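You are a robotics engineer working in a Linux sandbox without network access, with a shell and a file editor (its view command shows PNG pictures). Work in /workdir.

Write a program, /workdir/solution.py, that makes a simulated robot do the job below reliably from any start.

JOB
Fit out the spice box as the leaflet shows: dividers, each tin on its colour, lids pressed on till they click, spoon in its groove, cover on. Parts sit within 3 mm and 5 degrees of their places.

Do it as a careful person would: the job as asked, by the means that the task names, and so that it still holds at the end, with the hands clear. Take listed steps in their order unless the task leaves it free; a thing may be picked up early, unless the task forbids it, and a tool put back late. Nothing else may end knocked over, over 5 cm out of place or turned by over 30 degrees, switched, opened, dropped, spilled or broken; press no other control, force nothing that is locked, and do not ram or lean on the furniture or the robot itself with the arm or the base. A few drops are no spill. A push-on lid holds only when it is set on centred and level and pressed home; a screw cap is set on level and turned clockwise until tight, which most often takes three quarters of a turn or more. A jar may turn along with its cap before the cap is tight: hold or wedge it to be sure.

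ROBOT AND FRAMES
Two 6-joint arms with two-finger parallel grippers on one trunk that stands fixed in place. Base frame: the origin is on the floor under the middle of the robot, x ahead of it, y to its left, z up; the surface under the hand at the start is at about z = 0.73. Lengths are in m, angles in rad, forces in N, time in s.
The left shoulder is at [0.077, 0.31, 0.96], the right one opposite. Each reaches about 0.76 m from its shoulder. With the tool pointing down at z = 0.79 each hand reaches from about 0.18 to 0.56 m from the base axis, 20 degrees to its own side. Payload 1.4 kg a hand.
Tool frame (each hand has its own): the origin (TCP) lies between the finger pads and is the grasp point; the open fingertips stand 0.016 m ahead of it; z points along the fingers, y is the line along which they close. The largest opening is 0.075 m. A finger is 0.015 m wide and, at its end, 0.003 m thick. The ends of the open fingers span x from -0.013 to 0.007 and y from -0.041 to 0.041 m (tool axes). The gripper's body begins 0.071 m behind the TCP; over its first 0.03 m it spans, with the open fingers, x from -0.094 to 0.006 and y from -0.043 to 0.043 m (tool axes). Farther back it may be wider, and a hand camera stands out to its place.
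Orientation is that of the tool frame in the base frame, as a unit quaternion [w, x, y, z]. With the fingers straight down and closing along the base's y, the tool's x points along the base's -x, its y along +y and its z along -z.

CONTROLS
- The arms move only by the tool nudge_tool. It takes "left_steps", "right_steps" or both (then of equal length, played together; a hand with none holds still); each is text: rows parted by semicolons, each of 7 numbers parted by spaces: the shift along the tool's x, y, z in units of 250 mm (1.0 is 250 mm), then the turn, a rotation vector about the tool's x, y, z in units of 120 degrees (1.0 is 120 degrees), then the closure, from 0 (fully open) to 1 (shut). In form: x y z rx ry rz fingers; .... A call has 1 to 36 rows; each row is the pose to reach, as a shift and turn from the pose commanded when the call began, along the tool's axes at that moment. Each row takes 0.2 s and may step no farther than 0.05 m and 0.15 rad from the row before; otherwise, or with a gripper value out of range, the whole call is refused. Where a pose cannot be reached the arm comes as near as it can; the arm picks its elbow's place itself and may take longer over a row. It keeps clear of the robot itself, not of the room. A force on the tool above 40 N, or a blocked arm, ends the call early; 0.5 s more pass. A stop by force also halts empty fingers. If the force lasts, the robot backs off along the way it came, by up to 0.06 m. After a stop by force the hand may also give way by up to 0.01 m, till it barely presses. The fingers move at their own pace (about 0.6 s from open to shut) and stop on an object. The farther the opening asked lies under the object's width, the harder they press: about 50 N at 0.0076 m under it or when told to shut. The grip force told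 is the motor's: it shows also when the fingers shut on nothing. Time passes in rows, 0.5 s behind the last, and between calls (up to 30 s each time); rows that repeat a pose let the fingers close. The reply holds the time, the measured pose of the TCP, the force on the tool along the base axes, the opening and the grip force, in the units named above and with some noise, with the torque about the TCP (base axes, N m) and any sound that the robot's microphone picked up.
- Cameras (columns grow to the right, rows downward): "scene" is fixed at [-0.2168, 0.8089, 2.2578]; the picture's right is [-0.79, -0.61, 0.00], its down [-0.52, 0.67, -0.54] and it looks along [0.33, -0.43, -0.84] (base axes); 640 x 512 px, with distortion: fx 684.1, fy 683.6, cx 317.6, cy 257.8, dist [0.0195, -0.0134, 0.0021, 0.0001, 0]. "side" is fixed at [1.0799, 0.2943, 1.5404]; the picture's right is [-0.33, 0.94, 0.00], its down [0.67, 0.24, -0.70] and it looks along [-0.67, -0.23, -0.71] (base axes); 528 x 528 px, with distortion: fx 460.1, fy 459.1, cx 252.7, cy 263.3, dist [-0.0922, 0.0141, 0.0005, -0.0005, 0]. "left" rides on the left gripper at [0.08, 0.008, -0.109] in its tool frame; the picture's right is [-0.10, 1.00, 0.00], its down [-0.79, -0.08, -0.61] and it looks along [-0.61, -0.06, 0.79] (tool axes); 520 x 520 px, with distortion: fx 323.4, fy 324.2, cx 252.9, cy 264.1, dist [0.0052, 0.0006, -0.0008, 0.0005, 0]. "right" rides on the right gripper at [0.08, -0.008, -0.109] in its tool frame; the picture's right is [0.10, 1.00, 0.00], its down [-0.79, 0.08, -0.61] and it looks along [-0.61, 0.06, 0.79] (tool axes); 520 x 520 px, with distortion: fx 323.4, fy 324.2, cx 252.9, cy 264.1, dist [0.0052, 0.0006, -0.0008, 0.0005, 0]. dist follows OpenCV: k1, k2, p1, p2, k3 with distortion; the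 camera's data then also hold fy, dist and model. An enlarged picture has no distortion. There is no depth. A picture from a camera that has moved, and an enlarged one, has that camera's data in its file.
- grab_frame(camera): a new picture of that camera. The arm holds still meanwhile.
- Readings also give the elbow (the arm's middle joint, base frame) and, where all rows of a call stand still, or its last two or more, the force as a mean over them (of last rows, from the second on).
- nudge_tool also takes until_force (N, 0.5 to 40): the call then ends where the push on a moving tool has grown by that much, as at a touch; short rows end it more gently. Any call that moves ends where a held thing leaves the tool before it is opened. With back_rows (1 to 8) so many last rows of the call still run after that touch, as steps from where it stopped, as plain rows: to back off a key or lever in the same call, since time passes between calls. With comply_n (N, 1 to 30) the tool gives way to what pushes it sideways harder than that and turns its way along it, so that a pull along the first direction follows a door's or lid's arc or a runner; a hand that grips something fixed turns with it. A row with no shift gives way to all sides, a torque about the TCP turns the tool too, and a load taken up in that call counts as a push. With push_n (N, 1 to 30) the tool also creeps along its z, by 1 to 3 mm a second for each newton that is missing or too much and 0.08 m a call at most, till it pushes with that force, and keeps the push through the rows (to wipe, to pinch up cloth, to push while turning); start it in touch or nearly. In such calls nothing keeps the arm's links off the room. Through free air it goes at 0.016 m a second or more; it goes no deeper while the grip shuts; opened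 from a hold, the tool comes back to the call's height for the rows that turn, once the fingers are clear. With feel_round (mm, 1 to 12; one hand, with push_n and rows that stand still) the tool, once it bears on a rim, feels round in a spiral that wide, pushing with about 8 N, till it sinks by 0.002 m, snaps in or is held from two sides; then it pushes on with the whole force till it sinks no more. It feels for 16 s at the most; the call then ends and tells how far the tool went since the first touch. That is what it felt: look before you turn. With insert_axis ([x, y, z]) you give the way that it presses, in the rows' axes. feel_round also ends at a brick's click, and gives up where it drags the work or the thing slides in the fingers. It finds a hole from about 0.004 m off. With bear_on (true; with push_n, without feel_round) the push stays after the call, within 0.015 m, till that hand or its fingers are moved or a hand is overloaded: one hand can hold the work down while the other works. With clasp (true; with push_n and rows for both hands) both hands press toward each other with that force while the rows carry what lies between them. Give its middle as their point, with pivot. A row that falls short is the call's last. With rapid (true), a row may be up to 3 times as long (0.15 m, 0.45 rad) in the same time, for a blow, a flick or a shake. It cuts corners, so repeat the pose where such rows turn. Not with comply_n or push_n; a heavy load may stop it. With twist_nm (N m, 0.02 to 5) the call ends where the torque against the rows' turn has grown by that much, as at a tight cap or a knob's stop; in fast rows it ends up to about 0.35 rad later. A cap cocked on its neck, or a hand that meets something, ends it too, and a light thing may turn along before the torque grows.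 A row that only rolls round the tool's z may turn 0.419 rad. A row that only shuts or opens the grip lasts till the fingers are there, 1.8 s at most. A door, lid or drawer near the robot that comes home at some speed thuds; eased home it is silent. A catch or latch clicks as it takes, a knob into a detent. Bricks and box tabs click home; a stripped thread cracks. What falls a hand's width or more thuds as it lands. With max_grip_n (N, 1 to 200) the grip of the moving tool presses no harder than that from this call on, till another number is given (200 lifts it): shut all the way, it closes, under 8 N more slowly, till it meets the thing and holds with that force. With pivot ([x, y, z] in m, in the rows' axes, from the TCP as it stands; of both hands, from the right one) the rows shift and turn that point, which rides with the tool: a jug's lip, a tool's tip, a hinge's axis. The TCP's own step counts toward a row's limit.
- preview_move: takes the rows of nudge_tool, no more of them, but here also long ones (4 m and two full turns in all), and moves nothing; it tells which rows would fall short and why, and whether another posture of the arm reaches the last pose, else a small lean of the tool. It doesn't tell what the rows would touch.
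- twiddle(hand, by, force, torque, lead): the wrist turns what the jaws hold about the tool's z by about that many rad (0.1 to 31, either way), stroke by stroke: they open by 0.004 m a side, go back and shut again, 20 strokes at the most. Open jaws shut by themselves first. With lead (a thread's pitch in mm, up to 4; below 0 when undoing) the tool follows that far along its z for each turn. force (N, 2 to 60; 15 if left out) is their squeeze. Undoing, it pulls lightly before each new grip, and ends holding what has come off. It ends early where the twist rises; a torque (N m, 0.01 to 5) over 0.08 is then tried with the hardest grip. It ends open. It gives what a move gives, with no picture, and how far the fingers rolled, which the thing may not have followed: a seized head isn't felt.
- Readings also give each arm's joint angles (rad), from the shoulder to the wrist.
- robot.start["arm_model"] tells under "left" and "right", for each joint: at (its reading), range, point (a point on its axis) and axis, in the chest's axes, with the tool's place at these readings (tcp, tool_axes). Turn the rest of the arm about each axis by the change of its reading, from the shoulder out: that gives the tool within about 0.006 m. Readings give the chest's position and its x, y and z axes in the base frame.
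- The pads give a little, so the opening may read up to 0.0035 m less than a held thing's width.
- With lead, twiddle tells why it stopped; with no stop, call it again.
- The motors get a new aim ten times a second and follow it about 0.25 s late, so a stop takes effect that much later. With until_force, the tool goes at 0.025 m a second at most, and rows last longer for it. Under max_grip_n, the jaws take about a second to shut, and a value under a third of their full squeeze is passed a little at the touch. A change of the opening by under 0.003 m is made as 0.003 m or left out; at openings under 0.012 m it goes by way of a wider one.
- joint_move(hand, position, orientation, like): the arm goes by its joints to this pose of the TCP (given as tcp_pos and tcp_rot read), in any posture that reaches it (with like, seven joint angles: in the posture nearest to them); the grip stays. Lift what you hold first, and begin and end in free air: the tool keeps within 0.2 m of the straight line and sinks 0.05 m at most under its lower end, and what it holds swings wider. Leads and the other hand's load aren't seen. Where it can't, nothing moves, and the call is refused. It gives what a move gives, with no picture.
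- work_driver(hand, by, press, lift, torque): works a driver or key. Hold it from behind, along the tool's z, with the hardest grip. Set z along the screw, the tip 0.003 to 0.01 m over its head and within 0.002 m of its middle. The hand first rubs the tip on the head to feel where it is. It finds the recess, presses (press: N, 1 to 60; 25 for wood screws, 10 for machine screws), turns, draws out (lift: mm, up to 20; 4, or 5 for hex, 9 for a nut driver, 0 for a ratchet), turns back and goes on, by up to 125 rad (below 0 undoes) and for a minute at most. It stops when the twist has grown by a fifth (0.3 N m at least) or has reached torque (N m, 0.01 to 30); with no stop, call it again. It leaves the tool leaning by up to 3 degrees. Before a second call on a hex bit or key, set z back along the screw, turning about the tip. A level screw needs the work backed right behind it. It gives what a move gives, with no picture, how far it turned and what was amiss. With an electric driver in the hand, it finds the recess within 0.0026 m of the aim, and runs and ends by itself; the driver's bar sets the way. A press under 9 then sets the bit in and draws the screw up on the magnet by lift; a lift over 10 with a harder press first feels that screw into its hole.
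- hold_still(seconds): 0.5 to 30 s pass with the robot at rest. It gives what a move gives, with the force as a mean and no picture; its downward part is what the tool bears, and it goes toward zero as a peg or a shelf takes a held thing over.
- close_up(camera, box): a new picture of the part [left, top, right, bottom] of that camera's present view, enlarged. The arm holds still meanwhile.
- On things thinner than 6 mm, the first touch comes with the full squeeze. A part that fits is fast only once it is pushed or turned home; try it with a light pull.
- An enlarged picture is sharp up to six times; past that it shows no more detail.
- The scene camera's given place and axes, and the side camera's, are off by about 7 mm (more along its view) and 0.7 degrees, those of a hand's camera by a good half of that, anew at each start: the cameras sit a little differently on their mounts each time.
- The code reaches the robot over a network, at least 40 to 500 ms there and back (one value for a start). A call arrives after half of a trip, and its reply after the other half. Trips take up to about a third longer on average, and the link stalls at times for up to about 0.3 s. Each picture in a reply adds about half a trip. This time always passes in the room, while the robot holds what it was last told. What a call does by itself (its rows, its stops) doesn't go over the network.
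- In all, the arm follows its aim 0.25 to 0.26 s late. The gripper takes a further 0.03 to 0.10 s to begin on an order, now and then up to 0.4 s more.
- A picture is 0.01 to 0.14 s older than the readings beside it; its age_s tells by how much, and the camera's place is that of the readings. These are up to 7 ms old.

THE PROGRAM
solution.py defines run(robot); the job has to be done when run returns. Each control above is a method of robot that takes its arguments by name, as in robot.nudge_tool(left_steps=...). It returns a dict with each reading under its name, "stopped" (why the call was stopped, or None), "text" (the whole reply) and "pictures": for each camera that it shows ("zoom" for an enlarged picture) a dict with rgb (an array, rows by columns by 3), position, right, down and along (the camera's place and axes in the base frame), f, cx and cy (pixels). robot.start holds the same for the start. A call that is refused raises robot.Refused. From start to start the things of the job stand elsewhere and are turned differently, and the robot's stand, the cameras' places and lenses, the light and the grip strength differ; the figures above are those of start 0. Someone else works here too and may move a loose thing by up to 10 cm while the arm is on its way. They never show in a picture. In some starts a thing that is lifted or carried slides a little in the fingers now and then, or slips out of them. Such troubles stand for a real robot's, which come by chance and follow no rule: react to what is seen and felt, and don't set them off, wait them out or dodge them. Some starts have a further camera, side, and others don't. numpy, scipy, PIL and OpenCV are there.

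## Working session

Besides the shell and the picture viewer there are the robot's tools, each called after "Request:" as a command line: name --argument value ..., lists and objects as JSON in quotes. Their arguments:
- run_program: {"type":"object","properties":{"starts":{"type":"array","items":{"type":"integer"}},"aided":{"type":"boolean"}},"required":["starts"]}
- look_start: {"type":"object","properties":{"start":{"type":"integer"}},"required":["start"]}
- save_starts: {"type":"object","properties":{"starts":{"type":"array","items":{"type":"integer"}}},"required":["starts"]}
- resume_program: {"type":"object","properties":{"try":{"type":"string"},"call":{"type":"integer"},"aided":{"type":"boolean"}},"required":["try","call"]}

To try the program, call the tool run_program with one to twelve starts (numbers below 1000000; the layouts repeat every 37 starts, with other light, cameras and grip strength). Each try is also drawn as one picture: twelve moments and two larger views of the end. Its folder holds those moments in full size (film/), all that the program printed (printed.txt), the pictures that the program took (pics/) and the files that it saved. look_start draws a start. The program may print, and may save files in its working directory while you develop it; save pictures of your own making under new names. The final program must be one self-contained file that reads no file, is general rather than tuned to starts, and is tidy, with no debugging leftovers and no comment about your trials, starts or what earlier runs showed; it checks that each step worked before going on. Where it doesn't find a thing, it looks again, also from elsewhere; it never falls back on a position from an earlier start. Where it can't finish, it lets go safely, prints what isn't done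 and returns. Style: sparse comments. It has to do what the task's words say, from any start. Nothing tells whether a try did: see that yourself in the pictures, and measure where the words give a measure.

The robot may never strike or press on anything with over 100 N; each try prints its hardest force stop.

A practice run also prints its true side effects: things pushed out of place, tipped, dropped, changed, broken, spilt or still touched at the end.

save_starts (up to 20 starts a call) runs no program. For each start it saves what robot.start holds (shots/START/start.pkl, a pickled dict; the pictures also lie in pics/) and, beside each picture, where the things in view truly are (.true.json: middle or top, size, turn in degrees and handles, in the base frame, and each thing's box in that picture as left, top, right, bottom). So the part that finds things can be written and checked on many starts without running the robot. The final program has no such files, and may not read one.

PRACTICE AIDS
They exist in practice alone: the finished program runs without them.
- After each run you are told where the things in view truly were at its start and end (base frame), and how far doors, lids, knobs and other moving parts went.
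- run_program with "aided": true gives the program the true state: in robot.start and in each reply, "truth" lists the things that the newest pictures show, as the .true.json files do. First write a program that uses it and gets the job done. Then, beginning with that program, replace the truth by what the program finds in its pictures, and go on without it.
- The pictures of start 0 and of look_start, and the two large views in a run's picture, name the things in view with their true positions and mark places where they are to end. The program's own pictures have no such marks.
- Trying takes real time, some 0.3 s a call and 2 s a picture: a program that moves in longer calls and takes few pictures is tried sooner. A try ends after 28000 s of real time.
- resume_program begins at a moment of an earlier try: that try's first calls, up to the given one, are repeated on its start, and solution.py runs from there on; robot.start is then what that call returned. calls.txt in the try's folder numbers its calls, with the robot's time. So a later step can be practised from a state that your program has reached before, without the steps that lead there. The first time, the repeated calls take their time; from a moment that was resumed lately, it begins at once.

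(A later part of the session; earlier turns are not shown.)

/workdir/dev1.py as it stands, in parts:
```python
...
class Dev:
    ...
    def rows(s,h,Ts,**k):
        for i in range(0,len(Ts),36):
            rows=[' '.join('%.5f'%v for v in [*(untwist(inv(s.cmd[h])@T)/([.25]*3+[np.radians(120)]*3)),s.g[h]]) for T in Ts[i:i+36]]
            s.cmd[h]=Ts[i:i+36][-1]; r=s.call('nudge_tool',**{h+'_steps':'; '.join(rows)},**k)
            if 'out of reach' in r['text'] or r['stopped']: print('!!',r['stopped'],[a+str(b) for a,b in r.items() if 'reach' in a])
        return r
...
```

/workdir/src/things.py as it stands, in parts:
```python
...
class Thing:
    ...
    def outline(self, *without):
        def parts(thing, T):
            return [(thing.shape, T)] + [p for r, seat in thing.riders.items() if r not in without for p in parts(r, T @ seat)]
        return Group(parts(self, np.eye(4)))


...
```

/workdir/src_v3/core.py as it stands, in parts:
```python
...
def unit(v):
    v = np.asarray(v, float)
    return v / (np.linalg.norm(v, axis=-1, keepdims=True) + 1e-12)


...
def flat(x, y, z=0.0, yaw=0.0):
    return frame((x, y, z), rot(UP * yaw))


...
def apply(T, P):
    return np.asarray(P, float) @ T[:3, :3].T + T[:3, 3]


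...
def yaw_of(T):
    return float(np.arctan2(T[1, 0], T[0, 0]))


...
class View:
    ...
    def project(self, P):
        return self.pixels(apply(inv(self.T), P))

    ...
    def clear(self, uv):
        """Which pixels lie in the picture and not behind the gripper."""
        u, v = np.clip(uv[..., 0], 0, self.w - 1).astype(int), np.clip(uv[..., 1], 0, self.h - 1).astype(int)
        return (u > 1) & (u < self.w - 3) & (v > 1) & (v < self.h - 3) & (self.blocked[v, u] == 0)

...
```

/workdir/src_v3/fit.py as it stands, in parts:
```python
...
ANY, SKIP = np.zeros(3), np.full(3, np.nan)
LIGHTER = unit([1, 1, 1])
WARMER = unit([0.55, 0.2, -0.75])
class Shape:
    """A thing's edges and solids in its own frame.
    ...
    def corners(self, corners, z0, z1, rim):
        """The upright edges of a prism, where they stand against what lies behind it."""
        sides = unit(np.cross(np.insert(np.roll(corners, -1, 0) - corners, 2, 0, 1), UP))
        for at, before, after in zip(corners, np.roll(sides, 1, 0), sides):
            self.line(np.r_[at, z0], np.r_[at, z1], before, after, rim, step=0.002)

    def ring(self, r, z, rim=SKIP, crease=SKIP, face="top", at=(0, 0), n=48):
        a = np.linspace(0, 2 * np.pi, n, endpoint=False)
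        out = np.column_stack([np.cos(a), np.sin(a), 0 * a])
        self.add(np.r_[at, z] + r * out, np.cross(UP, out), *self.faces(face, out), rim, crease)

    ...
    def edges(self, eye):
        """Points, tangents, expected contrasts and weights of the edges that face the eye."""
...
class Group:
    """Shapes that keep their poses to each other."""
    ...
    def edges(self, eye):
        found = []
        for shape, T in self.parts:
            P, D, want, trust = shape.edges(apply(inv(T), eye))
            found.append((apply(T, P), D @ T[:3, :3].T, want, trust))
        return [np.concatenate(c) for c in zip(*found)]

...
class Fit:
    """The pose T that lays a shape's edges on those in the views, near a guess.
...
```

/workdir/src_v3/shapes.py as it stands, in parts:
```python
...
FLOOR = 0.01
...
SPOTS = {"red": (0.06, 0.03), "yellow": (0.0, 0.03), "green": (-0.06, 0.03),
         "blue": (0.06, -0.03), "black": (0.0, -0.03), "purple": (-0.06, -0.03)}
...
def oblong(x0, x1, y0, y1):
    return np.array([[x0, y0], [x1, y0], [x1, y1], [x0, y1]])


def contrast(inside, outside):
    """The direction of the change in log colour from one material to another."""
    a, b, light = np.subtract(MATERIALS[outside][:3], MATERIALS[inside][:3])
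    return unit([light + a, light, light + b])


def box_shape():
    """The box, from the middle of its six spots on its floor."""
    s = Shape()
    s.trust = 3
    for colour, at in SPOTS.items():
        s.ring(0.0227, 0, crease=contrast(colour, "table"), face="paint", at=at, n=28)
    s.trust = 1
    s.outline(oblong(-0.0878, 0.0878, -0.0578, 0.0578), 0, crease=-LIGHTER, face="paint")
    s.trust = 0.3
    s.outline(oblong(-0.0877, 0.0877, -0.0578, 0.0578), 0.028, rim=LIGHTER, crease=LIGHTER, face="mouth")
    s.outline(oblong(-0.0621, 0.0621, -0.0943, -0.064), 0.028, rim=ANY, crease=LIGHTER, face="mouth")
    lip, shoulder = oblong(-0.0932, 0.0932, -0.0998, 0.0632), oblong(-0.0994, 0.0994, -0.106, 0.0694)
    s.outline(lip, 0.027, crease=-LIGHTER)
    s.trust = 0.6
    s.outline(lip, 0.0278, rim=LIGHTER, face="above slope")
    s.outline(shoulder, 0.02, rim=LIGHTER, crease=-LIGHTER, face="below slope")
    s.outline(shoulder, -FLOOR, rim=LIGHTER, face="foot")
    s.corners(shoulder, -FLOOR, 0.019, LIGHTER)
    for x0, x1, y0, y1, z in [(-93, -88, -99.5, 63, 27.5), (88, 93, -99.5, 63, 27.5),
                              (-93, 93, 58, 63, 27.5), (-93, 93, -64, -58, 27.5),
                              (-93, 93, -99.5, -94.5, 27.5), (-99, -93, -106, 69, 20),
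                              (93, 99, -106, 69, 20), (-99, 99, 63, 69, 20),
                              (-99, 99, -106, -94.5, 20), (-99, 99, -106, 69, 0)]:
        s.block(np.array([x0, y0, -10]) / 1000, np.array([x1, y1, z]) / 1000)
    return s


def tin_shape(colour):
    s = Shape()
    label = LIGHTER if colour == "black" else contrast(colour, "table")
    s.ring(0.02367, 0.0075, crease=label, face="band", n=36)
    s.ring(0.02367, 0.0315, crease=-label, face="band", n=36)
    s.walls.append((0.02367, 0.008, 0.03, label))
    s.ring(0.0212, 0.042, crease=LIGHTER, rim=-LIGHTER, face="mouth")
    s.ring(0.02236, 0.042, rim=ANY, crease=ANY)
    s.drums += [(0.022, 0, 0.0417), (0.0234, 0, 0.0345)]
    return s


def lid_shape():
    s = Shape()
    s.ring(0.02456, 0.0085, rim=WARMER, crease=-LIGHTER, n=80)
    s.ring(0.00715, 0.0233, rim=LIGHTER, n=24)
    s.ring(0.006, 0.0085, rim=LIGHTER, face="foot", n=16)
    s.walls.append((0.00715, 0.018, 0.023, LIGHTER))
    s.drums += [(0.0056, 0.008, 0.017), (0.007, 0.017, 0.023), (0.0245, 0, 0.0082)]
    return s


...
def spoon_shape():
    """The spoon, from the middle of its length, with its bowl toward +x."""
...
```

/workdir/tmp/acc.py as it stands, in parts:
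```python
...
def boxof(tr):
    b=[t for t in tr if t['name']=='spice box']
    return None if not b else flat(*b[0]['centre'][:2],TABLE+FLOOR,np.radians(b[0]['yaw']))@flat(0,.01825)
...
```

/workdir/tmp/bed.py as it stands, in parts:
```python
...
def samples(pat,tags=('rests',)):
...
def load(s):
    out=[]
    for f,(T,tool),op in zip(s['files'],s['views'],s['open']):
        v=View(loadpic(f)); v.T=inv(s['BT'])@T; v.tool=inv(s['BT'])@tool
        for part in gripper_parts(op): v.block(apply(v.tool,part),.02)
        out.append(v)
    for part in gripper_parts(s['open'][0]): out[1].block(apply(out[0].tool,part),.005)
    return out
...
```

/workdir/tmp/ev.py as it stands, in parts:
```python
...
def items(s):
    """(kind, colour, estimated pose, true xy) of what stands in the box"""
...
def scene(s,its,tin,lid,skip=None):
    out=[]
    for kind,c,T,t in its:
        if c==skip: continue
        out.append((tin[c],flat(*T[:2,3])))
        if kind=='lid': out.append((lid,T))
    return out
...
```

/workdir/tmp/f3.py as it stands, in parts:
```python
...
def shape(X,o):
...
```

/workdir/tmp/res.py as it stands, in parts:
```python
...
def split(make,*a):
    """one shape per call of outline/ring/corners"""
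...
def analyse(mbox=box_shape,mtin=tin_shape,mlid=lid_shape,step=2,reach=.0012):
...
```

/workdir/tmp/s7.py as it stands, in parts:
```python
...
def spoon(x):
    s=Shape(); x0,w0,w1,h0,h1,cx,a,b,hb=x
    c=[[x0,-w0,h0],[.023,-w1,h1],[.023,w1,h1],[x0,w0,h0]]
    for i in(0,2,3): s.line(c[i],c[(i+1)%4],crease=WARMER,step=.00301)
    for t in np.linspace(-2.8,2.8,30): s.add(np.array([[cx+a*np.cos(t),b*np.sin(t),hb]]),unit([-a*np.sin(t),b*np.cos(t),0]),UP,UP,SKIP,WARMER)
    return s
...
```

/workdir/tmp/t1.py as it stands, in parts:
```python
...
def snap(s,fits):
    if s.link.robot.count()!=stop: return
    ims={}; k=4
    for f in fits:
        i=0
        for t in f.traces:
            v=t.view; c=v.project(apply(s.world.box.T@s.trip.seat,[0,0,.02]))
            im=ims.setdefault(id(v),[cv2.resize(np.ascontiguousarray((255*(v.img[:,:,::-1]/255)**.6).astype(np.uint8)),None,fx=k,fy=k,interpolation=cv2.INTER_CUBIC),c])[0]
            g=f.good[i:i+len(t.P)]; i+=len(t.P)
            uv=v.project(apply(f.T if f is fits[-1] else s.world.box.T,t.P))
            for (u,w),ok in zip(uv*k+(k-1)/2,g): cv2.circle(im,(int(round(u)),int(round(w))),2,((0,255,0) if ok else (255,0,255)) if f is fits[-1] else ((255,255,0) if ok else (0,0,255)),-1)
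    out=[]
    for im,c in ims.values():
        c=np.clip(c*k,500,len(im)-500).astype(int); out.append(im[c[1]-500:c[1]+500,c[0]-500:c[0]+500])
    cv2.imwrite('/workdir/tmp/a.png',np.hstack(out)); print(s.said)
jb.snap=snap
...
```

```bash
cd /workdir && cat > tmp/ev2.py <<'EOF'
from tmp.ev import *
_cache={}
def views_of(s):
    k=(s['run'],s['c'])
    if k not in _cache:
        V=load(s)
        for v in V: v.img=None
        _cache[k]=V
    V=[__import__('copy').copy(v) for v in _cache[k]]
    for v in V: v.img=v.rgb.astype(np.float32)
    return V
def ev(tag,box=box_shape,tin=tin_shape,lid=lid_shape,step=2,divs=1,riders=1,sig=([.003]*3+[.01]*3),reach=(0.003,0.0015,0.001),both=False,kinds=('tin','lid'),fine=FINE):
    box,lid,tin=box(),lid(),{c:tin(c) for c in SPOTS}; E=[]
    for s in S[::step]:
        its=items(s)
        if not its or 'divider' in s['name'] or not any(i[0] in kinds for i in its): continue
        V=views_of(s); sc=scene(s,its,tin,lid)
        for v in V:
            g=Group([(box,np.eye(4))]+DIV*divs+sc*riders)
            f=Fit([v],g,np.eye(4),sig,DIV*(1-divs)+sc*(1-riders),None,reach); v.T=inv(f.T)@v.T
        for kind,c,T,t in its:
            if t is None or kind not in kinds: continue
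            oth=[(box,np.eye(4))]+DIV+scene(s,its,tin,lid,c); row=[]
            sh=tin[c] if kind=='tin' else Group([(lid,np.eye(4))]+[(tin[c],flat(0,0,-NECK))]*both)
            for sg,se in(([.002,.002,.00005,.0005,.0005,.001],[.003,.003,0,0,0,0]),([.005,.005,.005,.03,.03,.001],[.004,.004,.004,0,0,0])):
                f=Fit(V,sh,T,sg,oth,se,fine,.03)
                row+=list((f.T[:3,3]-np.r_[t,T[2,3]])*1e3 if f.count>25 and f.support>.4 else [np.nan]*3)+[f.support]
            E.append((kind,s['run'],s['c'],c,row,[unit(v.T[:2,3]-t) for v in V]))
    for kind in kinds:
        A=np.array([e[4] for e in E if e[0]==kind]); D=np.array([e[5] for e in E if e[0]==kind]); txt=''
        for k,n in enumerate(('fixed','free')):
            a=A[:,4*k:4*k+2]; r=np.hypot(*a.T); ok=~np.isnan(r); d=unit(D.sum(1))
            txt+=' | %s n%d/%d sup %.2f tow %5.2f rms %.2f p95 %.2f max %.1f'%(n,ok.sum(),len(ok),A[:,4*k+3].mean(),np.nanmean(np.sum(a*d,1)),np.sqrt(np.nanmean(r**2)),np.nanpercentile(r,95),np.nanmax(r))
        print(tag.ljust(12),kind,txt,'z %.2f ±%.2f'%(np.nanmean(A[:,6]),np.nanstd(A[:,6])),flush=True)
    return E
def mtin(outer=(ANY,ANY),top=.0315,mouth=.0212,r=.02236,z=.042,wall=True,wr=.02367,shoulder=None):
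    def make(colour):
        s = Shape()
        label = LIGHTER if colour == "black" else contrast(colour, "table")
        s.ring(0.02367, 0.0075, crease=label, face="band", n=36)
        s.ring(0.02367, top, crease=-label if shoulder is None else shoulder(colour), face="band", n=36)
        if wall: s.walls.append((wr, 0.008, 0.03, label))
        if mouth: s.ring(mouth, z, crease=LIGHTER, rim=-LIGHTER, face="mouth")
        if outer: s.ring(r, z, rim=outer[0], crease=outer[1])
        s.drums += [(0.022, 0, 0.0417), (0.0234, 0, 0.0345)]
        return s
    return make
def mlid(r=.02456,z=.0085,foot=.006,rim=WARMER,crease=-LIGHTER,low=None):
    def make():
        s = Shape()
        s.ring(r, z, rim=rim, crease=crease, n=80)
        s.ring(0.00715, 0.0233, rim=LIGHTER, n=24)
        if foot: s.ring(foot, 0.0085, rim=LIGHTER, face="foot", n=16)
        s.walls.append((0.00715, 0.018, 0.023, LIGHTER))
        if low is not None: s.ring(r,0,rim=low,face='foot',n=48)
        s.drums += [(0.0056, 0.008, 0.017), (0.007, 0.017, 0.023), (0.0245, 0, 0.0082)]
        return s
    return make
EOF
cat > tmp/e3.py <<'EOF'
from tmp.ev2 import *
k=dict(kinds=('tin',),riders=0,divs=0)
if sys.argv[1]=='a':
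    ev('base',**k)
    ev('signed',tin=mtin((-LIGHTER,-LIGHTER)),**k)
    ev('warm',tin=mtin((unit(WARMER-LIGHTER),-LIGHTER)),**k)
    ev('no outer',tin=mtin(None),**k)
    ev('signed nowall',tin=mtin((-LIGHTER,-LIGHTER),wall=False),**k)
else:
    k=dict(kinds=('lid',),riders=0,divs=0)
    ev('base',**k)
    ev('r25',lid=mlid(.025),**k)
    ev('r25 nofoot',lid=mlid(.025,foot=0),**k)
    ev('r25 both',lid=mlid(.025,foot=0),both=True,**k)
EOF
(./py tmp/e3.py a > tmp/a.txt 2>&1 &) ; ./py tmp/e3.py b; sleep 30; cat tmp/a.txt
```

```text
base         lid  | fixed n157/173 sup 0.55 tow  0.22 rms 1.07 p95 1.92 max 3.0 | free n172/173 sup 0.66 tow -0.06 rms 1.56 p95 3.11 max 6.0 z -0.10 ±0.85
r25          lid  | fixed n171/173 sup 0.72 tow  0.09 rms 0.89 p95 1.60 max 2.3 | free n173/173 sup 0.77 tow -0.12 rms 1.09 p95 2.46 max 3.6 z -0.12 ±0.51
r25 nofoot   lid  | fixed n171/173 sup 0.77 tow  0.08 rms 0.88 p95 1.61 max 2.3 | free n173/173 sup 0.81 tow -0.12 rms 1.08 p95 2.47 max 3.6 z -0.11 ±0.51
r25 both     lid  | fixed n167/173 sup 0.68 tow  0.14 rms 0.89 p95 1.60 max 3.0 | free n173/173 sup 0.72 tow -0.06 rms 1.11 p95 2.45 max 3.8 z -0.16 ±0.49
base         tin  | fixed n235/235 sup 0.60 tow  0.31 rms 0.94 p95 1.74 max 2.6 | free n235/235 sup 0.65 tow -0.07 rms 1.02 p95 1.81 max 3.6 z -0.71 ±0.44
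signed       tin  | fixed n233/235 sup 0.60 tow  0.25 rms 0.89 p95 1.58 max 2.6 | free n235/235 sup 0.64 tow -0.26 rms 1.00 p95 1.89 max 3.5 z -0.64 ±0.38
warm         tin  | fixed n233/235 sup 0.60 tow  0.23 rms 0.88 p95 1.58 max 2.6 | free n235/235 sup 0.65 tow -0.29 rms 1.02 p95 1.88 max 3.5 z -0.62 ±0.37
no outer     tin  | fixed n230/235 sup 0.57 tow  0.19 rms 0.88 p95 1.61 max 2.7 | free n235/235 sup 0.69 tow  0.18 rms 1.16 p95 2.03 max 4.1 z -0.63 ±0.48
signed nowall tin  | fixed n232/235 sup 0.66 tow  0.25 rms 0.90 p95 1.65 max 2.7 | free n234/235 sup 0.72 tow -0.24 rms 0.95 p95 1.88 max 2.9 z -0.63 ±0.32
```

```bash
cd /workdir && cat >> tmp/ev2.py <<'EOF'
def mbox(crease=.027,ctrust=.3,foot=.6,mouth=(.0877,.0578,.028),mtrust=.3,groove=.3,lipt=.6,sh=.6,corn=.6):
    def make():
        s = box_shape(); s.rows=s.rows[:0]
        s.trust = 3
        for colour, at in SPOTS.items():
            s.ring(0.0228, 0, crease=contrast(colour, "table"), face="paint", at=at, n=28)
        s.trust = 1
        s.outline(oblong(-0.0878, 0.0878, -0.0578, 0.0578), 0, crease=-LIGHTER, face="paint")
        s.trust = mtrust
        if mtrust: s.outline(oblong(-mouth[0], mouth[0], -mouth[1], mouth[1]), mouth[2], rim=LIGHTER, crease=LIGHTER, face="mouth")
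        s.trust = groove
        s.outline(oblong(-0.0621, 0.0621, -0.0943, -0.064), 0.028, rim=ANY, crease=LIGHTER, face="mouth")
        lip, shoulder = oblong(-0.0932, 0.0932, -0.0998, 0.0632), oblong(-0.0994, 0.0994, -0.106, 0.0694)
        s.trust = ctrust
        if ctrust: s.outline(lip, crease, crease=-LIGHTER)
        s.trust = lipt
        s.outline(lip, 0.0278, rim=LIGHTER, face="above slope")
        s.trust = sh
        s.outline(shoulder, 0.02, rim=LIGHTER, crease=-LIGHTER, face="below slope")
        s.trust = foot
        if foot: s.outline(shoulder, -FLOOR, rim=LIGHTER, face="foot")
        s.trust = corn
        s.corners(shoulder, -FLOOR, 0.019, LIGHTER)
        return s
    return make
EOF
cat > tmp/e3.py <<'EOF'
from tmp.ev2 import *
T=mtin((-LIGHTER,-LIGHTER),wall=False,top=.031); L=mlid(.025,foot=0)
if sys.argv[1]=='a':
    k=dict(kinds=('tin',),riders=0,divs=0)
    ev('top31',tin=T,**k)
    ev('z41.4',tin=mtin((-LIGHTER,-LIGHTER),wall=False,top=.031,z=.0414),**k)
    ev('r22.6',tin=mtin((-LIGHTER,-LIGHTER),wall=False,top=.031,z=.0416,r=.0226,mouth=.021),**k)
    ev('r22.8',tin=mtin((-LIGHTER,-LIGHTER),wall=False,top=.031,z=.0416,r=.0228,mouth=.021),**k)
    k=dict(kinds=('lid',),riders=0,divs=0)
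    ev('r25.1 z8.2',lid=mlid(.0251,.0082,foot=0),**k)
    ev('r25 z8',lid=mlid(.025,.008,foot=0),**k)
else:
    k=dict(riders=0,divs=0,tin=T,lid=L)
    ev('crease27.8',box=mbox(.0278),**k)
    ev('nocrease',box=mbox(ctrust=0),**k)
    ev('foot.1',box=mbox(.0278,foot=.1),**k)
    ev('nomouth',box=mbox(.0278,foot=.1,mtrust=0),**k)
EOF
(./py tmp/e3.py a > tmp/a.txt 2>&1 &) ; ./py tmp/e3.py b; sleep 5; cat tmp/a.txt
```

```text
crease27.8   tin  | fixed n233/235 sup 0.68 tow  0.09 rms 0.75 p95 1.27 max 2.5 | free n234/235 sup 0.71 tow -0.13 rms 1.01 p95 1.88 max 3.4 z -0.40 ±0.35
crease27.8   lid  | fixed n172/173 sup 0.77 tow  0.11 rms 0.87 p95 1.63 max 2.4 | free n173/173 sup 0.81 tow -0.13 rms 1.08 p95 2.40 max 3.5 z -0.12 ±0.52
nocrease     tin  | fixed n234/235 sup 0.68 tow  0.10 rms 0.79 p95 1.34 max 2.3 | free n234/235 sup 0.71 tow -0.08 rms 1.02 p95 1.83 max 3.4 z -0.36 ±0.34
nocrease     lid  | fixed n170/173 sup 0.76 tow  0.10 rms 0.87 p95 1.53 max 2.5 | free n173/173 sup 0.81 tow -0.10 rms 1.12 p95 2.38 max 3.7 z -0.07 ±0.50
foot.1       tin  | fixed n233/235 sup 0.68 tow  0.09 rms 0.74 p95 1.17 max 2.5 | free n234/235 sup 0.71 tow -0.10 rms 0.97 p95 1.67 max 3.4 z -0.39 ±0.32
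foot.1       lid  | fixed n172/173 sup 0.78 tow  0.12 rms 0.83 p95 1.56 max 2.1 | free n173/173 sup 0.82 tow -0.09 rms 1.05 p95 2.23 max 3.3 z -0.09 ±0.50
nomouth      tin  | fixed n233/235 sup 0.67 tow  0.08 rms 0.74 p95 1.24 max 2.4 | free n234/235 sup 0.71 tow -0.10 rms 0.98 p95 1.73 max 2.8 z -0.40 ±0.38
nomouth      lid  | fixed n172/173 sup 0.77 tow  0.15 rms 0.84 p95 1.63 max 1.9 | free n173/173 sup 0.81 tow -0.10 rms 1.04 p95 2.40 max 3.3 z -0.13 ±0.48
top31        tin  | fixed n233/235 sup 0.67 tow  0.10 rms 0.78 p95 1.52 max 2.6 | free n234/235 sup 0.71 tow -0.12 rms 1.00 p95 1.78 max 2.9 z -0.45 ±0.33
z41.4        tin  | fixed n233/235 sup 0.70 tow -0.01 rms 0.77 p95 1.45 max 2.3 | free n234/235 sup 0.78 tow -0.39 rms 1.25 p95 2.41 max 3.8 z 0.23 ±0.62
r22.6        tin  | fixed n234/235 sup 0.80 tow -0.05 rms 0.75 p95 1.36 max 2.3 | free n234/235 sup 0.81 tow -0.15 rms 0.94 p95 1.71 max 4.4 z -0.11 ±0.29
r22.8        tin  | fixed n234/235 sup 0.81 tow -0.10 rms 0.75 p95 1.36 max 2.3 | free n234/235 sup 0.82 tow -0.08 rms 0.96 p95 1.88 max 4.1 z -0.09 ±0.29
r25.1 z8.2   lid  | fixed n172/173 sup 0.76 tow -0.10 rms 0.84 p95 1.64 max 2.3 | free n173/173 sup 0.81 tow -0.14 rms 1.04 p95 2.06 max 3.0 z 0.11 ±0.46
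r25 z8       lid  | fixed n173/173 sup 0.71 tow -0.20 rms 0.85 p95 1.62 max 2.4 | free n173/173 sup 0.79 tow -0.13 rms 1.10 p95 2.46 max 4.0 z 0.32 ±0.49
```

```bash
cd /workdir && cat > tmp/e3.py <<'EOF'
from tmp.ev2 import *
T=mtin((-LIGHTER,-LIGHTER),wall=False,top=.031,z=.0416,r=.0227,mouth=.021); L=mlid(.02505,.00835,foot=0); B=mbox(.0278,foot=.1)
k=dict(tin=T,lid=L,box=B)
if sys.argv[1]=='a':
    ev('box',riders=0,divs=0,**k)
    ev('box+div',riders=0,divs=1,**k)
    ev('all',riders=1,divs=1,**k)
    ev('fine',riders=0,divs=0,reach=(.003,.0015,.001,.0008),**k)
else:
    from tmp.res import analyse
    analyse(B,T,L)
EOF
(./py tmp/e3.py a > tmp/a.txt 2>&1 &) ; ./py tmp/e3.py b 2>/dev/null; sleep 100; cat tmp/a.txt
```

```text
box ring r22.7 z0.0                  81  96% -0.03 ±0.34    388  98%  0.02 ±0.20    561 100%  0.06 ±0.16 |                                                   584  99%  0.05 ±0.16 |
box outl x-87.8 y-57.8 z0.0         172  35% -0.11 ±0.10   1346  48% -0.02 ±0.53    994  95% -0.00 ±0.17 |                           220  72%  0.02 ±0.16    690  99%  0.01 ±0.18 |
box outl x-87.7 y-57.8 z28.0       5458  35%  0.01 ±0.81   2454  86%  0.02 ±0.44   2778  93% -0.37 ±0.35 |  5876  40%  0.22 ±1.25   8312  57% -0.01 ±0.71   1804  99% -0.30 ±0.26 |
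box outl x-62.1 y-94.3 z28.0       1878  98%  0.09 ±0.52   3160  99% -0.03 ±0.29   2192 100% -0.14 ±0.43 |  2240  99% -0.01 ±0.27   7170 100% -0.07 ±0.21   2608 100% -0.22 ±0.29 |
box outl x-93.2 y-99.8 z27.8        901  96%  0.48 ±0.45   1442  97%  0.28 ±0.51   4762  96%  0.02 ±0.22 |  3833 100%  0.04 ±0.13   5573  99%  0.14 ±0.27   5078  88%  0.03 ±0.17 |
box outl x-99.4 y-106.0 z20.0      3174  73% -0.01 ±0.52   3402  83% -0.01 ±0.19    534  99% -0.08 ±0.22 |  8212  97%  0.06 ±0.18   7204  44%  0.03 ±0.85                         |
box ring r22.8 z0.0                  81  96% -0.03 ±0.34    388  98%  0.02 ±0.20    561 100%  0.06 ±0.16 |                                                   584  99%  0.05 ±0.16 |
tin ring r23.7 z31.0               2133  96%  0.03 ±0.45    359  96% -0.50 ±0.93                         |  2167  98%  0.08 ±0.22    802  85%  0.08 ±0.51                         |
tin ring r21.0 z41.6               3019  97% -0.03 ±0.40   3003  99% -0.04 ±0.44   2854  98% -0.15 ±0.45 |  3603  97% -0.16 ±0.25   3509 100%  0.01 ±0.32   3273  99% -0.16 ±0.27 |
tin ring r22.7 z41.6               3011  98%  0.04 ±0.36   3001  88% -0.09 ±0.48   2858  79%  0.05 ±0.40 |  3607 100%  0.04 ±0.18   3530  89% -0.05 ±0.33   3260  89%  0.13 ±0.23 |
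box outl x-93.2 y-99.8 z27.0        901  96%  0.48 ±0.45   1070  96%  0.41 ±0.57                         |  3833 100%  0.04 ±0.13   3055  99%  0.13 ±0.22                         |
box outl x-99.4 y-106.0 z-10.0      454  95% -0.15 ±0.28   1064  88%  0.11 ±0.68                         |  8212  97% -0.17 ±0.48   5714  93% -0.61 ±0.65                         |
box corn x-99.4 y-106.0 z-10.0       84 100%  0.09 ±0.11    352  99%  0.10 ±0.27    210  99%  0.09 ±0.18 |   448  96% -0.16 ±0.99   3920  97% -0.09 ±0.28                         |
tin ring r23.7 z7.5                 274  99%  0.14 ±0.41                                                 |                                                                        |
lid ring r25.1 z8.3                3461  97% -0.15 ±0.39   3454  96%  0.11 ±0.41   3481  94%  0.10 ±0.30 |  4511 100%  0.14 ±0.29   4359  95%  0.10 ±0.36   3244  91%  0.11 ±0.20 |
lid ring r7.2 z23.3                                         604  99% -0.06 ±0.34   1078  99% -0.13 ±0.29 |                           683  92% -0.45 ±0.55   1304  91% -0.19 ±0.51 |
lid wall r7.2                                              1059  99%  0.10 ±0.32                         |                          1326  97%  0.02 ±0.31                         |
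tinL ring r23.7 z31.0               437  98% -0.00 ±0.24                                                 |  1481  99%  0.03 ±0.20    246  93% -0.02 ±0.34                         |
tinL ring r23.7 z7.5                296  97%  0.04 ±0.36     70  97% -0.08 ±0.35                         |                                                                        |
mm/px [np.float64(0.625118285029137), np.float64(nan)]
box          tin  | fixed n234/235 sup 0.82 tow -0.08 rms 0.73 p95 1.28 max 2.4 | free n234/235 sup 0.82 tow -0.09 rms 0.95 p95 1.72 max 4.4 z -0.05 ±0.29
box          lid  | fixed n172/173 sup 0.78 tow  0.03 rms 0.80 p95 1.49 max 2.2 | free n173/173 sup 0.82 tow -0.10 rms 1.04 p95 2.10 max 3.2 z 0.02 ±0.48
box+div      tin  | fixed n234/235 sup 0.82 tow  0.10 rms 0.74 p95 1.21 max 1.6 | free n234/235 sup 0.83 tow  0.07 rms 0.85 p95 1.44 max 2.1 z -0.10 ±0.27
box+div      lid  | fixed n172/173 sup 0.78 tow  0.13 rms 0.71 p95 1.34 max 1.9 | free n173/173 sup 0.83 tow  0.04 rms 0.84 p95 1.53 max 3.3 z -0.00 ±0.39
all          tin  | fixed n234/235 sup 0.83 tow -0.16 rms 0.74 p95 1.27 max 1.6 | free n234/235 sup 0.83 tow -0.18 rms 0.85 p95 1.45 max 2.3 z -0.09 ±0.24
all          lid  | fixed n173/173 sup 0.78 tow -0.16 rms 0.87 p95 1.65 max 2.4 | free n173/173 sup 0.81 tow -0.26 rms 1.01 p95 1.97 max 3.5 z 0.01 ±0.44
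```

```bash
cd /workdir && cat > tmp/p1.py <<'EOF'
from tmp.ed import *
f='src/shapes.py'
sub(f,'s.ring(0.0227, 0, crease=contrast','s.ring(0.0228, 0, crease=contrast')
sub(f,'s.outline(lip, 0.027, crease=-LIGHTER)','s.outline(lip, 0.0278, crease=-LIGHTER)')
sub(f,'''    s.outline(shoulder, -FLOOR, rim=LIGHTER, face="foot")
    s.corners(shoulder, -FLOOR, 0.019, LIGHTER)
''','''    s.corners(shoulder, -FLOOR, 0.019, LIGHTER)
    s.trust = 0.1
    s.outline(shoulder, -FLOOR, rim=LIGHTER, face="foot")
''')
sub(f,'''    s.ring(0.02367, 0.0315, crease=-label, face="band", n=36)
    s.walls.append((0.02367, 0.008, 0.03, label))
    s.ring(0.0212, 0.042, crease=LIGHTER, rim=-LIGHTER, face="mouth")
    s.ring(0.02236, 0.042, rim=ANY, crease=ANY)
    s.drums += [(0.022, 0, 0.0417), (0.0234, 0, 0.0345)]
''','''    s.ring(0.02367, 0.031, crease=-label, face="band", n=36)
    s.ring(0.021, 0.0416, crease=LIGHTER, rim=-LIGHTER, face="mouth")
    s.ring(0.0227, 0.0416, rim=-LIGHTER, crease=-LIGHTER)
    s.drums += [(0.022, 0, 0.0417), (0.0234, 0, 0.0345)]
''')
sub(f,'''    s.ring(0.02456, 0.0085, rim=WARMER, crease=-LIGHTER, n=80)
    s.ring(0.00715, 0.0233, rim=LIGHTER, n=24)
    s.ring(0.006, 0.0085, rim=LIGHTER, face="foot", n=16)
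''','''    s.ring(0.02505, 0.00835, rim=WARMER, crease=-LIGHTER, n=80)
    s.ring(0.00705, 0.0233, rim=LIGHTER, n=24)
''')
EOF
./py tmp/p1.py; cat > tmp/sp.py <<'EOF'
from tmp.ev2 import *
if not os.path.exists('/workdir/tmp/spoon.pkl'):
    out=[]
    for pat in('043',):
      logs={}
      for s in samples(pat,('obs','rests')):
        if s['name']!='spoon': continue
        d=glob.glob('/workdir/runs/*'+s['run'])[0]
        if d not in logs: logs={d:pickle.load(open(d+'/log.pkl','rb'))}
        tr=logs[d][s['c']][2]['truth']; B=boxof(tr)@flat(0,OFF-.01825); t=[t for t in tr if 'spoon' in t['name'] and 'rest' not in t['name']]
        if t: s['t']=inv(B)@flat(*t[0]['centre'],np.radians(t[0]['yaw'])); s['raw']=t[0]; out.append(s)
    pickle.dump(out,open('/workdir/tmp/spoon.pkl','wb'))
SP=pickle.load(open('/workdir/tmp/spoon.pkl','rb'))
def aligned(s):
    box,lid,tin=box_shape(),lid_shape(),{c:tin_shape(c) for c in SPOTS}
    V=views_of(s); sc=scene(s,items(s),tin,lid); T=s['seat']@s['X']
    for v in V:
        f=Fit([v],Group([(box,np.eye(4))]+DIV),np.eye(4),[.003]*3+[.01]*3,sc+[(spoon_shape(),T)]); v.T=inv(f.T)@v.T
    return V,[(box,np.eye(4))]+DIV+sc,T
if __name__=='__main__':
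    print(SP[0]['raw'])
    for s in SP:
        V,sc,T=aligned(s)
        f=Fit(V,spoon_shape(),T,[.004,.004,.004,.02,.06,.02],sc,None,FINE,.03)
        c=lambda T:(apply(T,[0,0,.003])-s['t'][:3,3])*1e3
        print(s['run'],s['c'],'true',(s['t'][:3,3]-[0,-.079,.023])*1e3,'%.0f'%np.degrees(yaw_of(s['t'])),'| err old',c(T),'new',c(f.T),'pitch %.1f yaw %.1f'%(np.degrees(np.arcsin(f.T[2,0])),np.degrees(yaw_of(f.T))),'%.2f/%d'%(f.support,f.count))
EOF
./py tmp/sp.py
```

```text
Traceback (most recent call last):
  File "/workdir/tmp/p1.py", line 3, in <module>
    sub(f,'s.ring(0.0227, 0, crease=contrast','s.ring(0.0228, 0, crease=contrast')
    ~~~^^^^^^^^^^^^^^^^^^^^^^^^^^^^^^^^^^^^^^^^^^^^^^^^^^^^^^^^^^^^^^^^^^^^^^^^^^^
  File "/workdir/tmp/ed.py", line 2, in sub
    f='/workdir/src/'+f; s=open(f).read(); assert a in s,(f,a); open(f,'w').write(s.replace(a,b,n))
                           ~~~~^^^
FileNotFoundError: [Errno 2] No such file or directory: '/workdir/src/src/shapes.py'
Traceback (most recent call last):
  File "/workdir/tmp/sp.py", line 8, in <module>
    d=glob.glob('/workdir/runs/*'+s['run'])[0]
      ~~~~~~~~~~~~~~~~~~~~~~~~~~~~~~~~~~~~~^^^
IndexError: list index out of range
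```

```bash
cd /workdir && sed -i "s#f='src/shapes.py'#f='shapes.py'#" tmp/p1.py && ./py tmp/p1.py; sed -i "s#d=glob.glob('/workdir/runs/\*'+s\['run'\])\[0\]#d='/workdir/runs/'+s['run'].strip('/')#" tmp/sp.py; ./py tmp/sp.py
```

```text
{'name': 'steel spice spoon', 'centre': [0.461, 0.079, 0.818], 'size': [0.108, 0.021, 0.006], 'yaw': -82.0, 'tilt': 0, 'foot_top_z': [0.815, 0.822]}
043_start11 1121 true [-6.3  1.3 55. ] 1 | err old [ 0.3 -1.4  1.2] new [ 0.5 -1.4  1. ] pitch -0.5 yaw 1.3 0.62/90
043_start11 1124 true [-4.1  3.1 22. ] 1 | err old [-0.3 -1.3  1.2] new [-0.4 -1.1  0.9] pitch -0.4 yaw 1.2 0.68/97
043_start11 1127 true [-3.1  2.9 10. ] 0 | err old [ 0.  -0.9  0.7] new [-0.  -0.5  0.2] pitch -0.8 yaw 1.2 0.74/106
043_start11 1130 true [1.7 1.3 1. ] 0 | err old [-0.1 -1.   0.3] new [-0.1 -0.7  0. ] pitch -0.6 yaw 0.9 0.84/121
043_start11 1134 true [2.7 1.2 1. ] 0 | err old [-0.2 -0.2  0.2] new [-0.1  0.1 -0.1] pitch -0.5 yaw 0.8 0.89/125
043_start11 1138 true [0.8 1.5 0. ] 0 | err old [ 0.1 -0.8  0.7] new [ 0.2 -0.6  0.5] pitch -0.4 yaw 0.7 0.87/122
043_start11 1142 true [0.8 1.5 0. ] 0 | err old [-0.3 -0.8  0.4] new [ 0.1 -0.8  0.4] pitch -0.5 yaw 0.3 0.75/166
043_start20 782 true [-3.9 -1.1 62. ] 1 | err old [0.4 1.2 0.3] new [ 0.1  0.9 -0.5] pitch 4.9 yaw 0.8 0.38/49
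043_start20 785 true [-1.9 -1.  26. ] 0 | err old [-0.7  0.8  1.4] new [-0.6  0.3  1.7] pitch -1.4 yaw -1.0 0.56/55
043_start20 788 true [ 1.1 -2.   9. ] 0 | err old [-32.9   0.3   9.1] new [-32.1   0.2  10. ] pitch -1.7 yaw -0.3 0.58/43
043_start20 791 true [17.   2.3  6. ] 0 | err old [-24.8   1.2   7.4] new [-24.1   1.    9.3] pitch -3.0 yaw -0.8 0.58/51
043_start20 794 true [20.   3.3  5. ] 0 | err old [-26.6   0.5  17.2] new [-25.    0.2  19.7] pitch -7.3 yaw -0.8 0.53/39
043_start20 798 true [29.1 -2.5 43. ] 1 | err old [-27.2   0.3  19.8] new [-26.5   0.6  17.3] pitch -0.8 yaw 0.3 0.56/40
043_start20 801 true [28.1 -0.5 10. ] 1 | err old [-20.2   0.4  12.8] new [-19.9   0.4  11.7] pitch 6.3 yaw 0.4 0.71/52
043_start20 804 true [20.   1.3  5. ] 0 | err old [-18.8  -0.1  14.6] new [-18.9   0.2  15.1] pitch 1.2 yaw 0.3 0.64/46
043_start20 808 true [19.   1.3  5. ] 0 | err old [-17.2  -0.   14.3] new [-16.3   0.3  13.6] pitch 4.0 yaw 0.1 0.67/47
043_start20 812 true [ 7.1 -0.9  1. ] 0 | err old [-15.5   0.3  16.7] new [-14.5   0.4  14.9] pitch -0.3 yaw -0.2 0.69/50
043_start20 816 true [ 8.1 -1.9  1. ] 0 | err old [-16.6   1.1  17. ] new [-15.6   1.2  15.7] pitch -0.8 yaw -0.1 0.68/48
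043_start20 820 true [ 8.1 -1.9  1. ] 0 | err old [-16.5   0.3  17.3] new [-15.3   0.5  16.1] pitch -0.3 yaw -0.0 0.74/52
043_start20 824 true [10.1 -0.8  2. ] 0 | err old [-16.8   0.5  16.3] new [-16.8   0.5  17. ] pitch -1.4 yaw 0.0 0.69/45
043_start20 828 true [19.1  0.3  5. ] 0 | err old [-1.2  0.4  5.8] new [-0.2  0.3  4.3] pitch -0.4 yaw -0.3 0.73/61
043_start20 832 true [ 0.1 -1.  51. ] 0 | err old [-1.1 -0.4  1.6] new [ 0.2 -0.3  0.9] pitch 7.2 yaw 0.5 0.78/89
043_start20 835 true [ 1.  3. 25.] 0 | err old [-0.9  0.5  4.4] new [0.2 0.3 4.9] pitch -3.0 yaw -0.2 0.76/64
043_start20 838 true [ 1.1 -3.   4. ] 0 | err old [-0.4  0.4  5.7] new [0.1 0.4 4.4] pitch -0.6 yaw -0.7 0.73/61
043_start20 842 true [-0.9 -2.   2. ] 0 | err old [-0.9  0.3  4.3] new [-0.1  0.4  3.8] pitch -1.7 yaw -0.0 0.84/73
043_start20 846 true [-1.9 -1.   2. ] 0 | err old [ 0.3 -0.   3.3] new [ 0.3 -0.1  3.1] pitch -1.5 yaw -0.1 0.80/71
043_start20 850 true [0. 1. 1.] 0 | err old [1.9 0.3 3. ] new [1.5 0.3 2.4] pitch -0.3 yaw -0.3 0.85/80
043_start20 854 true [-2.9 -1.1  1. ] 0 | err old [2.6 0.3 2.6] new [1.9 0.2 1.5] pitch 0.1 yaw 0.0 0.88/83
043_start20 858 true [-2.9 -1.1  0. ] 0 | err old [-0.2  0.4  1.4] new [0.2 0.1 0.2] pitch 0.0 yaw -0.1 0.92/200
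043_start20 866 true [-2.9 -1.1  0. ] 0 | err old [-2.  -0.2  3.5] new [-0.2 -0.2  1.5] pitch -1.5 yaw 0.3 0.79/82
043_start20 870 true [ 0.1 -3.   0. ] 0 | err old [-1.9  0.2  2. ] new [-0.2  0.2  0.7] pitch 0.0 yaw 0.4 0.91/104
043_start20 874 true [4.  2.1 1. ] 0 | err old [ 1.3 -0.1  2. ] new [-0.3 -0.1  0.2] pitch -0.2 yaw 0.4 0.84/100
043_start20 878 true [-1.  1.  0.] 0 | err old [1.7 0.5 3.1] new [1.  0.4 2.1] pitch -0.9 yaw -0.4 0.69/80
043_start20 882 true [-4.9 -0.1  0. ] 0 | err old [2.3 0.4 2.7] new [1.2 0.3 1.7] pitch -0.8 yaw 0.0 0.70/81
043_start20 886 true [-5.9 -0.1  0. ] 0 | err old [2.3 0.5 2.7] new [1.7 0.2 1.2] pitch 0.5 yaw 0.1 0.79/93
043_start20 890 true [-5.   0.9  0. ] 0 | err old [1.9 0.1 2.5] new [ 1.3 -0.2  1. ] pitch 0.6 yaw -0.1 0.81/95
043_start20 894 true [-5.   0.9  0. ] 0 | err old [-1.  -0.   1.9] new [-0.5 -0.3  0.4] pitch 0.0 yaw -0.2 0.89/196
043_start20 902 true [-6.   0.9  0. ] 0 | err old [ 2.3 -0.   2.2] new [ 1.6 -0.3  2.3] pitch -1.4 yaw -0.2 0.77/80
043_start20 906 true [-6.   0.9  0. ] 0 | err old [2.3 0.5 3.4] new [1.6 0.1 2.5] pitch -1.5 yaw 0.1 0.78/80
043_start20 910 true [-3.9 -1.1  0. ] 0 | err old [2.3 0.1 2.1] new [ 0.9 -0.1  0.6] pitch 0.5 yaw 0.2 0.87/93
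043_start20 914 true [1.1 0.  0. ] 0 | err old [2.8 0.1 2.1] new [ 1.1 -0.1  2.2] pitch -1.1 yaw -0.2 0.81/81
043_start20 918 true [ 1.1 -1.   0. ] 0 | err old [2.3 0.6 3.1] new [1.4 0.2 2. ] pitch -0.7 yaw -0.2 0.81/79
043_start20 922 true [-1.9 -1.   0. ] 0 | err old [2.8 0.5 2.2] new [2.1 0.2 1. ] pitch 1.0 yaw 0.0 0.80/81
043_start20 926 true [-1.9 -1.   0. ] 0 | err old [1.6 0.4 1.8] new [-0.3  0.2  0.2] pitch 0.2 yaw -0.2 0.86/187
043_start23 1052 true [ 4.1  2.1 59. ] 1 | err old [-0.4 -0.8  0. ] new [-0.  -0.7  0.2] pitch 0.4 yaw 1.0 0.61/69
043_start23 1055 true [ 1.1  1.  27. ] -0 | err old [-1.4 -0.7  0.4] new [-0.6 -0.9  0.4] pitch 0.3 yaw 0.5 0.71/81
043_start23 1058 true [ 1.1  0.  10. ] -0 | err old [-28.9  -0.6  12.6] new [-30.   -1.5  11.8] pitch -2.0 yaw 0.2 0.63/60
043_start23 1061 true [11.1  1.4  2. ] -1 | err old [-1.2 -0.1  0.5] new [-0.7  0.   0.5] pitch 1.9 yaw -0.3 0.84/92
043_start23 1065 true [10.2 -2.7  3. ] -0 | err old [-0.4 -0.1  0.9] new [ 0.8 -0.5  0.3] pitch 2.7 yaw 0.5 0.64/74
043_start23 1069 true [-0.9 -0.1  1. ] -0 | err old [ 0.4 -0.5  0.1] new [ 0.8 -0.2  0.6] pitch -0.9 yaw -0.3 0.84/95
043_start23 1073 true [-0.9 -0.1  0. ] -0 | err old [-0.6 -0.9  0.5] new [-0.1 -0.9  0.5] pitch -0.3 yaw -0.1 0.83/190
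043_start27 1138 true [-4. -5. 63.] 1 | err old [1.2 0.7 1.1] new [0.3 0.6 0.7] pitch -0.9 yaw 1.1 0.53/61
043_start27 1141 true [-2. -1. 26.] 0 | err old [4.  0.2 1.5] new [ 4.3 -0.5  1.2] pitch 1.6 yaw -0.2 0.80/84
043_start27 1144 true [-5. -1. 10.] 0 | err old [ 3.8 -0.   1.9] new [ 3.1 -0.3  1.2] pitch 0.3 yaw -0.4 0.89/88
043_start27 1147 true [-6. -0.  1.] 0 | err old [2.5 0.7 1.8] new [3.  0.4 1.9] pitch -1.7 yaw -0.4 0.80/77
043_start27 1151 true [-2.  2.  1.] 0 | err old [1.1 0.3 1.5] new [ 2.7 -0.2  1.7] pitch -0.4 yaw -0.3 0.86/83
043_start27 1155 true [-1. -2.  0.] 0 | err old [0.8 0.4 1. ] new [ 2.8 -0.2  1.8] pitch 0.3 yaw -0.4 0.90/90
043_start27 1159 true [-1. -2.  0.] 0 | err old [0.5 0.3 0.9] new [ 0.3 -0.3  0.5] pitch 0.0 yaw -0.6 0.94/202
043_start34 886 true [ 2.  1. 58.] 1 | err old [0.8 0.4 0.1] new [ 0.3 -0.1  0.1] pitch 0.1 yaw 0.9 0.63/75
043_start34 889 true [-1.  2. 26.] 0 | err old [1.1 0.1 0.1] new [ 1.1 -0.5 -0.1] pitch 0.1 yaw 0.6 0.78/93
043_start34 892 true [-2. -1. 11.] 0 | err old [0.3 0.1 0.3] new [ 0.1 -0.2  0.2] pitch -0.4 yaw 0.5 0.89/108
043_start34 895 true [1. 2. 2.] 0 | err old [ 0.6 -0.3  0.6] new [ 0.3 -0.6  0.4] pitch 0.1 yaw -0.1 0.94/116
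043_start34 899 true [ 1. -0.  0.] 0 | err old [ 0.2 -0.3  0.3] new [-0.2 -0.6  0.1] pitch 0.4 yaw -0.2 0.90/110
043_start34 903 true [ 0. -0.  0.] 0 | err old [ 1.1 -0.5  0.6] new [ 1.1 -0.7  0.6] pitch 0.0 yaw -0.1 0.85/188
/043_start5 799 true [ 2.5 -1.1 58. ] -1 | err old [ 0.4 -0.5 -0.5] new [ 1.1 -0.7  0.2] pitch 1.9 yaw -0.5 0.68/71
/043_start5 802 true [-0.6 -0.4 28. ] -1 | err old [ 1.6 -0.1  0.5] new [ 1.8 -0.2  0.6] pitch -0.3 yaw 0.0 0.71/64
/043_start5 805 true [-0.6 -0.4  9. ] 0 | err old [1.4 0.  0.2] new [1.6 0.1 0.6] pitch -1.0 yaw -0.1 0.60/53
/043_start5 808 true [-1.7  0.5  3. ] 0 | err old [ 1.5 -0.2  0.2] new [ 1.6 -0.2  0.6] pitch -0.2 yaw 0.1 0.62/55
/043_start5 812 true [-1.8  1.5  0. ] -1 | err old [ 1.4 -0.6  1.1] new [ 1.5 -0.5  1.3] pitch -0.6 yaw 0.0 0.67/59
/043_start5 816 true [-1.8  1.5  0. ] -1 | err old [ 1.1 -0.5  0.6] new [ 0.7 -0.5  0.8] pitch -0.8 yaw -0.2 0.79/183
/043_start9 1022 true [-0.7 -2.1 63. ] 1 | err old [ 0.4 -0.1  0. ] new [ 0.8  0.1 -0.3] pitch -0.3 yaw 1.4 0.53/61
/043_start9 1025 true [ 0.3 -2.1 26. ] 0 | err old [ 0.5 -0.3  0.2] new [-0.3 -0.2 -0.1] pitch -0.6 yaw 0.1 0.67/76
/043_start9 1028 true [ 0.1  1.9 14. ] 0 | err old [ 1.8 -0.   0.3] new [ 4.4 -0.5  1.5] pitch 1.3 yaw -0.4 0.74/79
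/043_start9 1031 true [-1.8 -0.2  0. ] 0 | err old [2.  0.  1.1] new [ 2.4 -0.2  1.5] pitch 0.5 yaw -0.1 0.78/78
/043_start9 1035 true [-1.9  0.8  0. ] 0 | err old [ 0.5 -0.5  0.1] new [ 0.9 -0.7  0.3] pitch 0.6 yaw -0.5 0.75/162
```

```bash
cd /workdir && cat > tmp/sp2.py <<'EOF'
from tmp.sp import *
def overlay(v,shape,T,c,k=3,half=105,fit=None,gamma=.6):
    im=cv2.resize(np.ascontiguousarray((255*(v.img[:,:,::-1]/255)**gamma).astype(np.uint8)),None,fx=k,fy=k,interpolation=cv2.INTER_CUBIC)
    if shape is not None:
        P=shape.edges(apply(inv(T),v.T[:3,3]))[0]; uv=v.project(apply(T,P))
        for (u,w),ok in zip(uv*k+(k-1)/2,v.clear(uv)): cv2.circle(im,(int(round(u)),int(round(w))),1,(0,255,0) if ok else (255,0,255),-1)
    c=np.clip(v.project(c)*k,half*k,len(im)-half*k).astype(int); return im[c[1]-half*k:c[1]+half*k,c[0]-half*k:c[0]+half*k]
if __name__=='__main__':
    rows=[]
    for run,c in [a.split(':') for a in sys.argv[1:]]:
        s=[s for s in SP if s['run'].endswith('start'+run) and s['c']==int(c)][0]; V,sc,T=aligned(s); T=s['t']@flat(0,0,-.003)
        rows.append(np.hstack([overlay(v,spoon_shape(),T,T[:3,3],2,160) for v in V]))
    cv2.imwrite('/workdir/tmp/a.png',np.vstack(rows))
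EOF
./py tmp/sp2.py 20:788 20:846 27:1147
```

```text
(no output)
```

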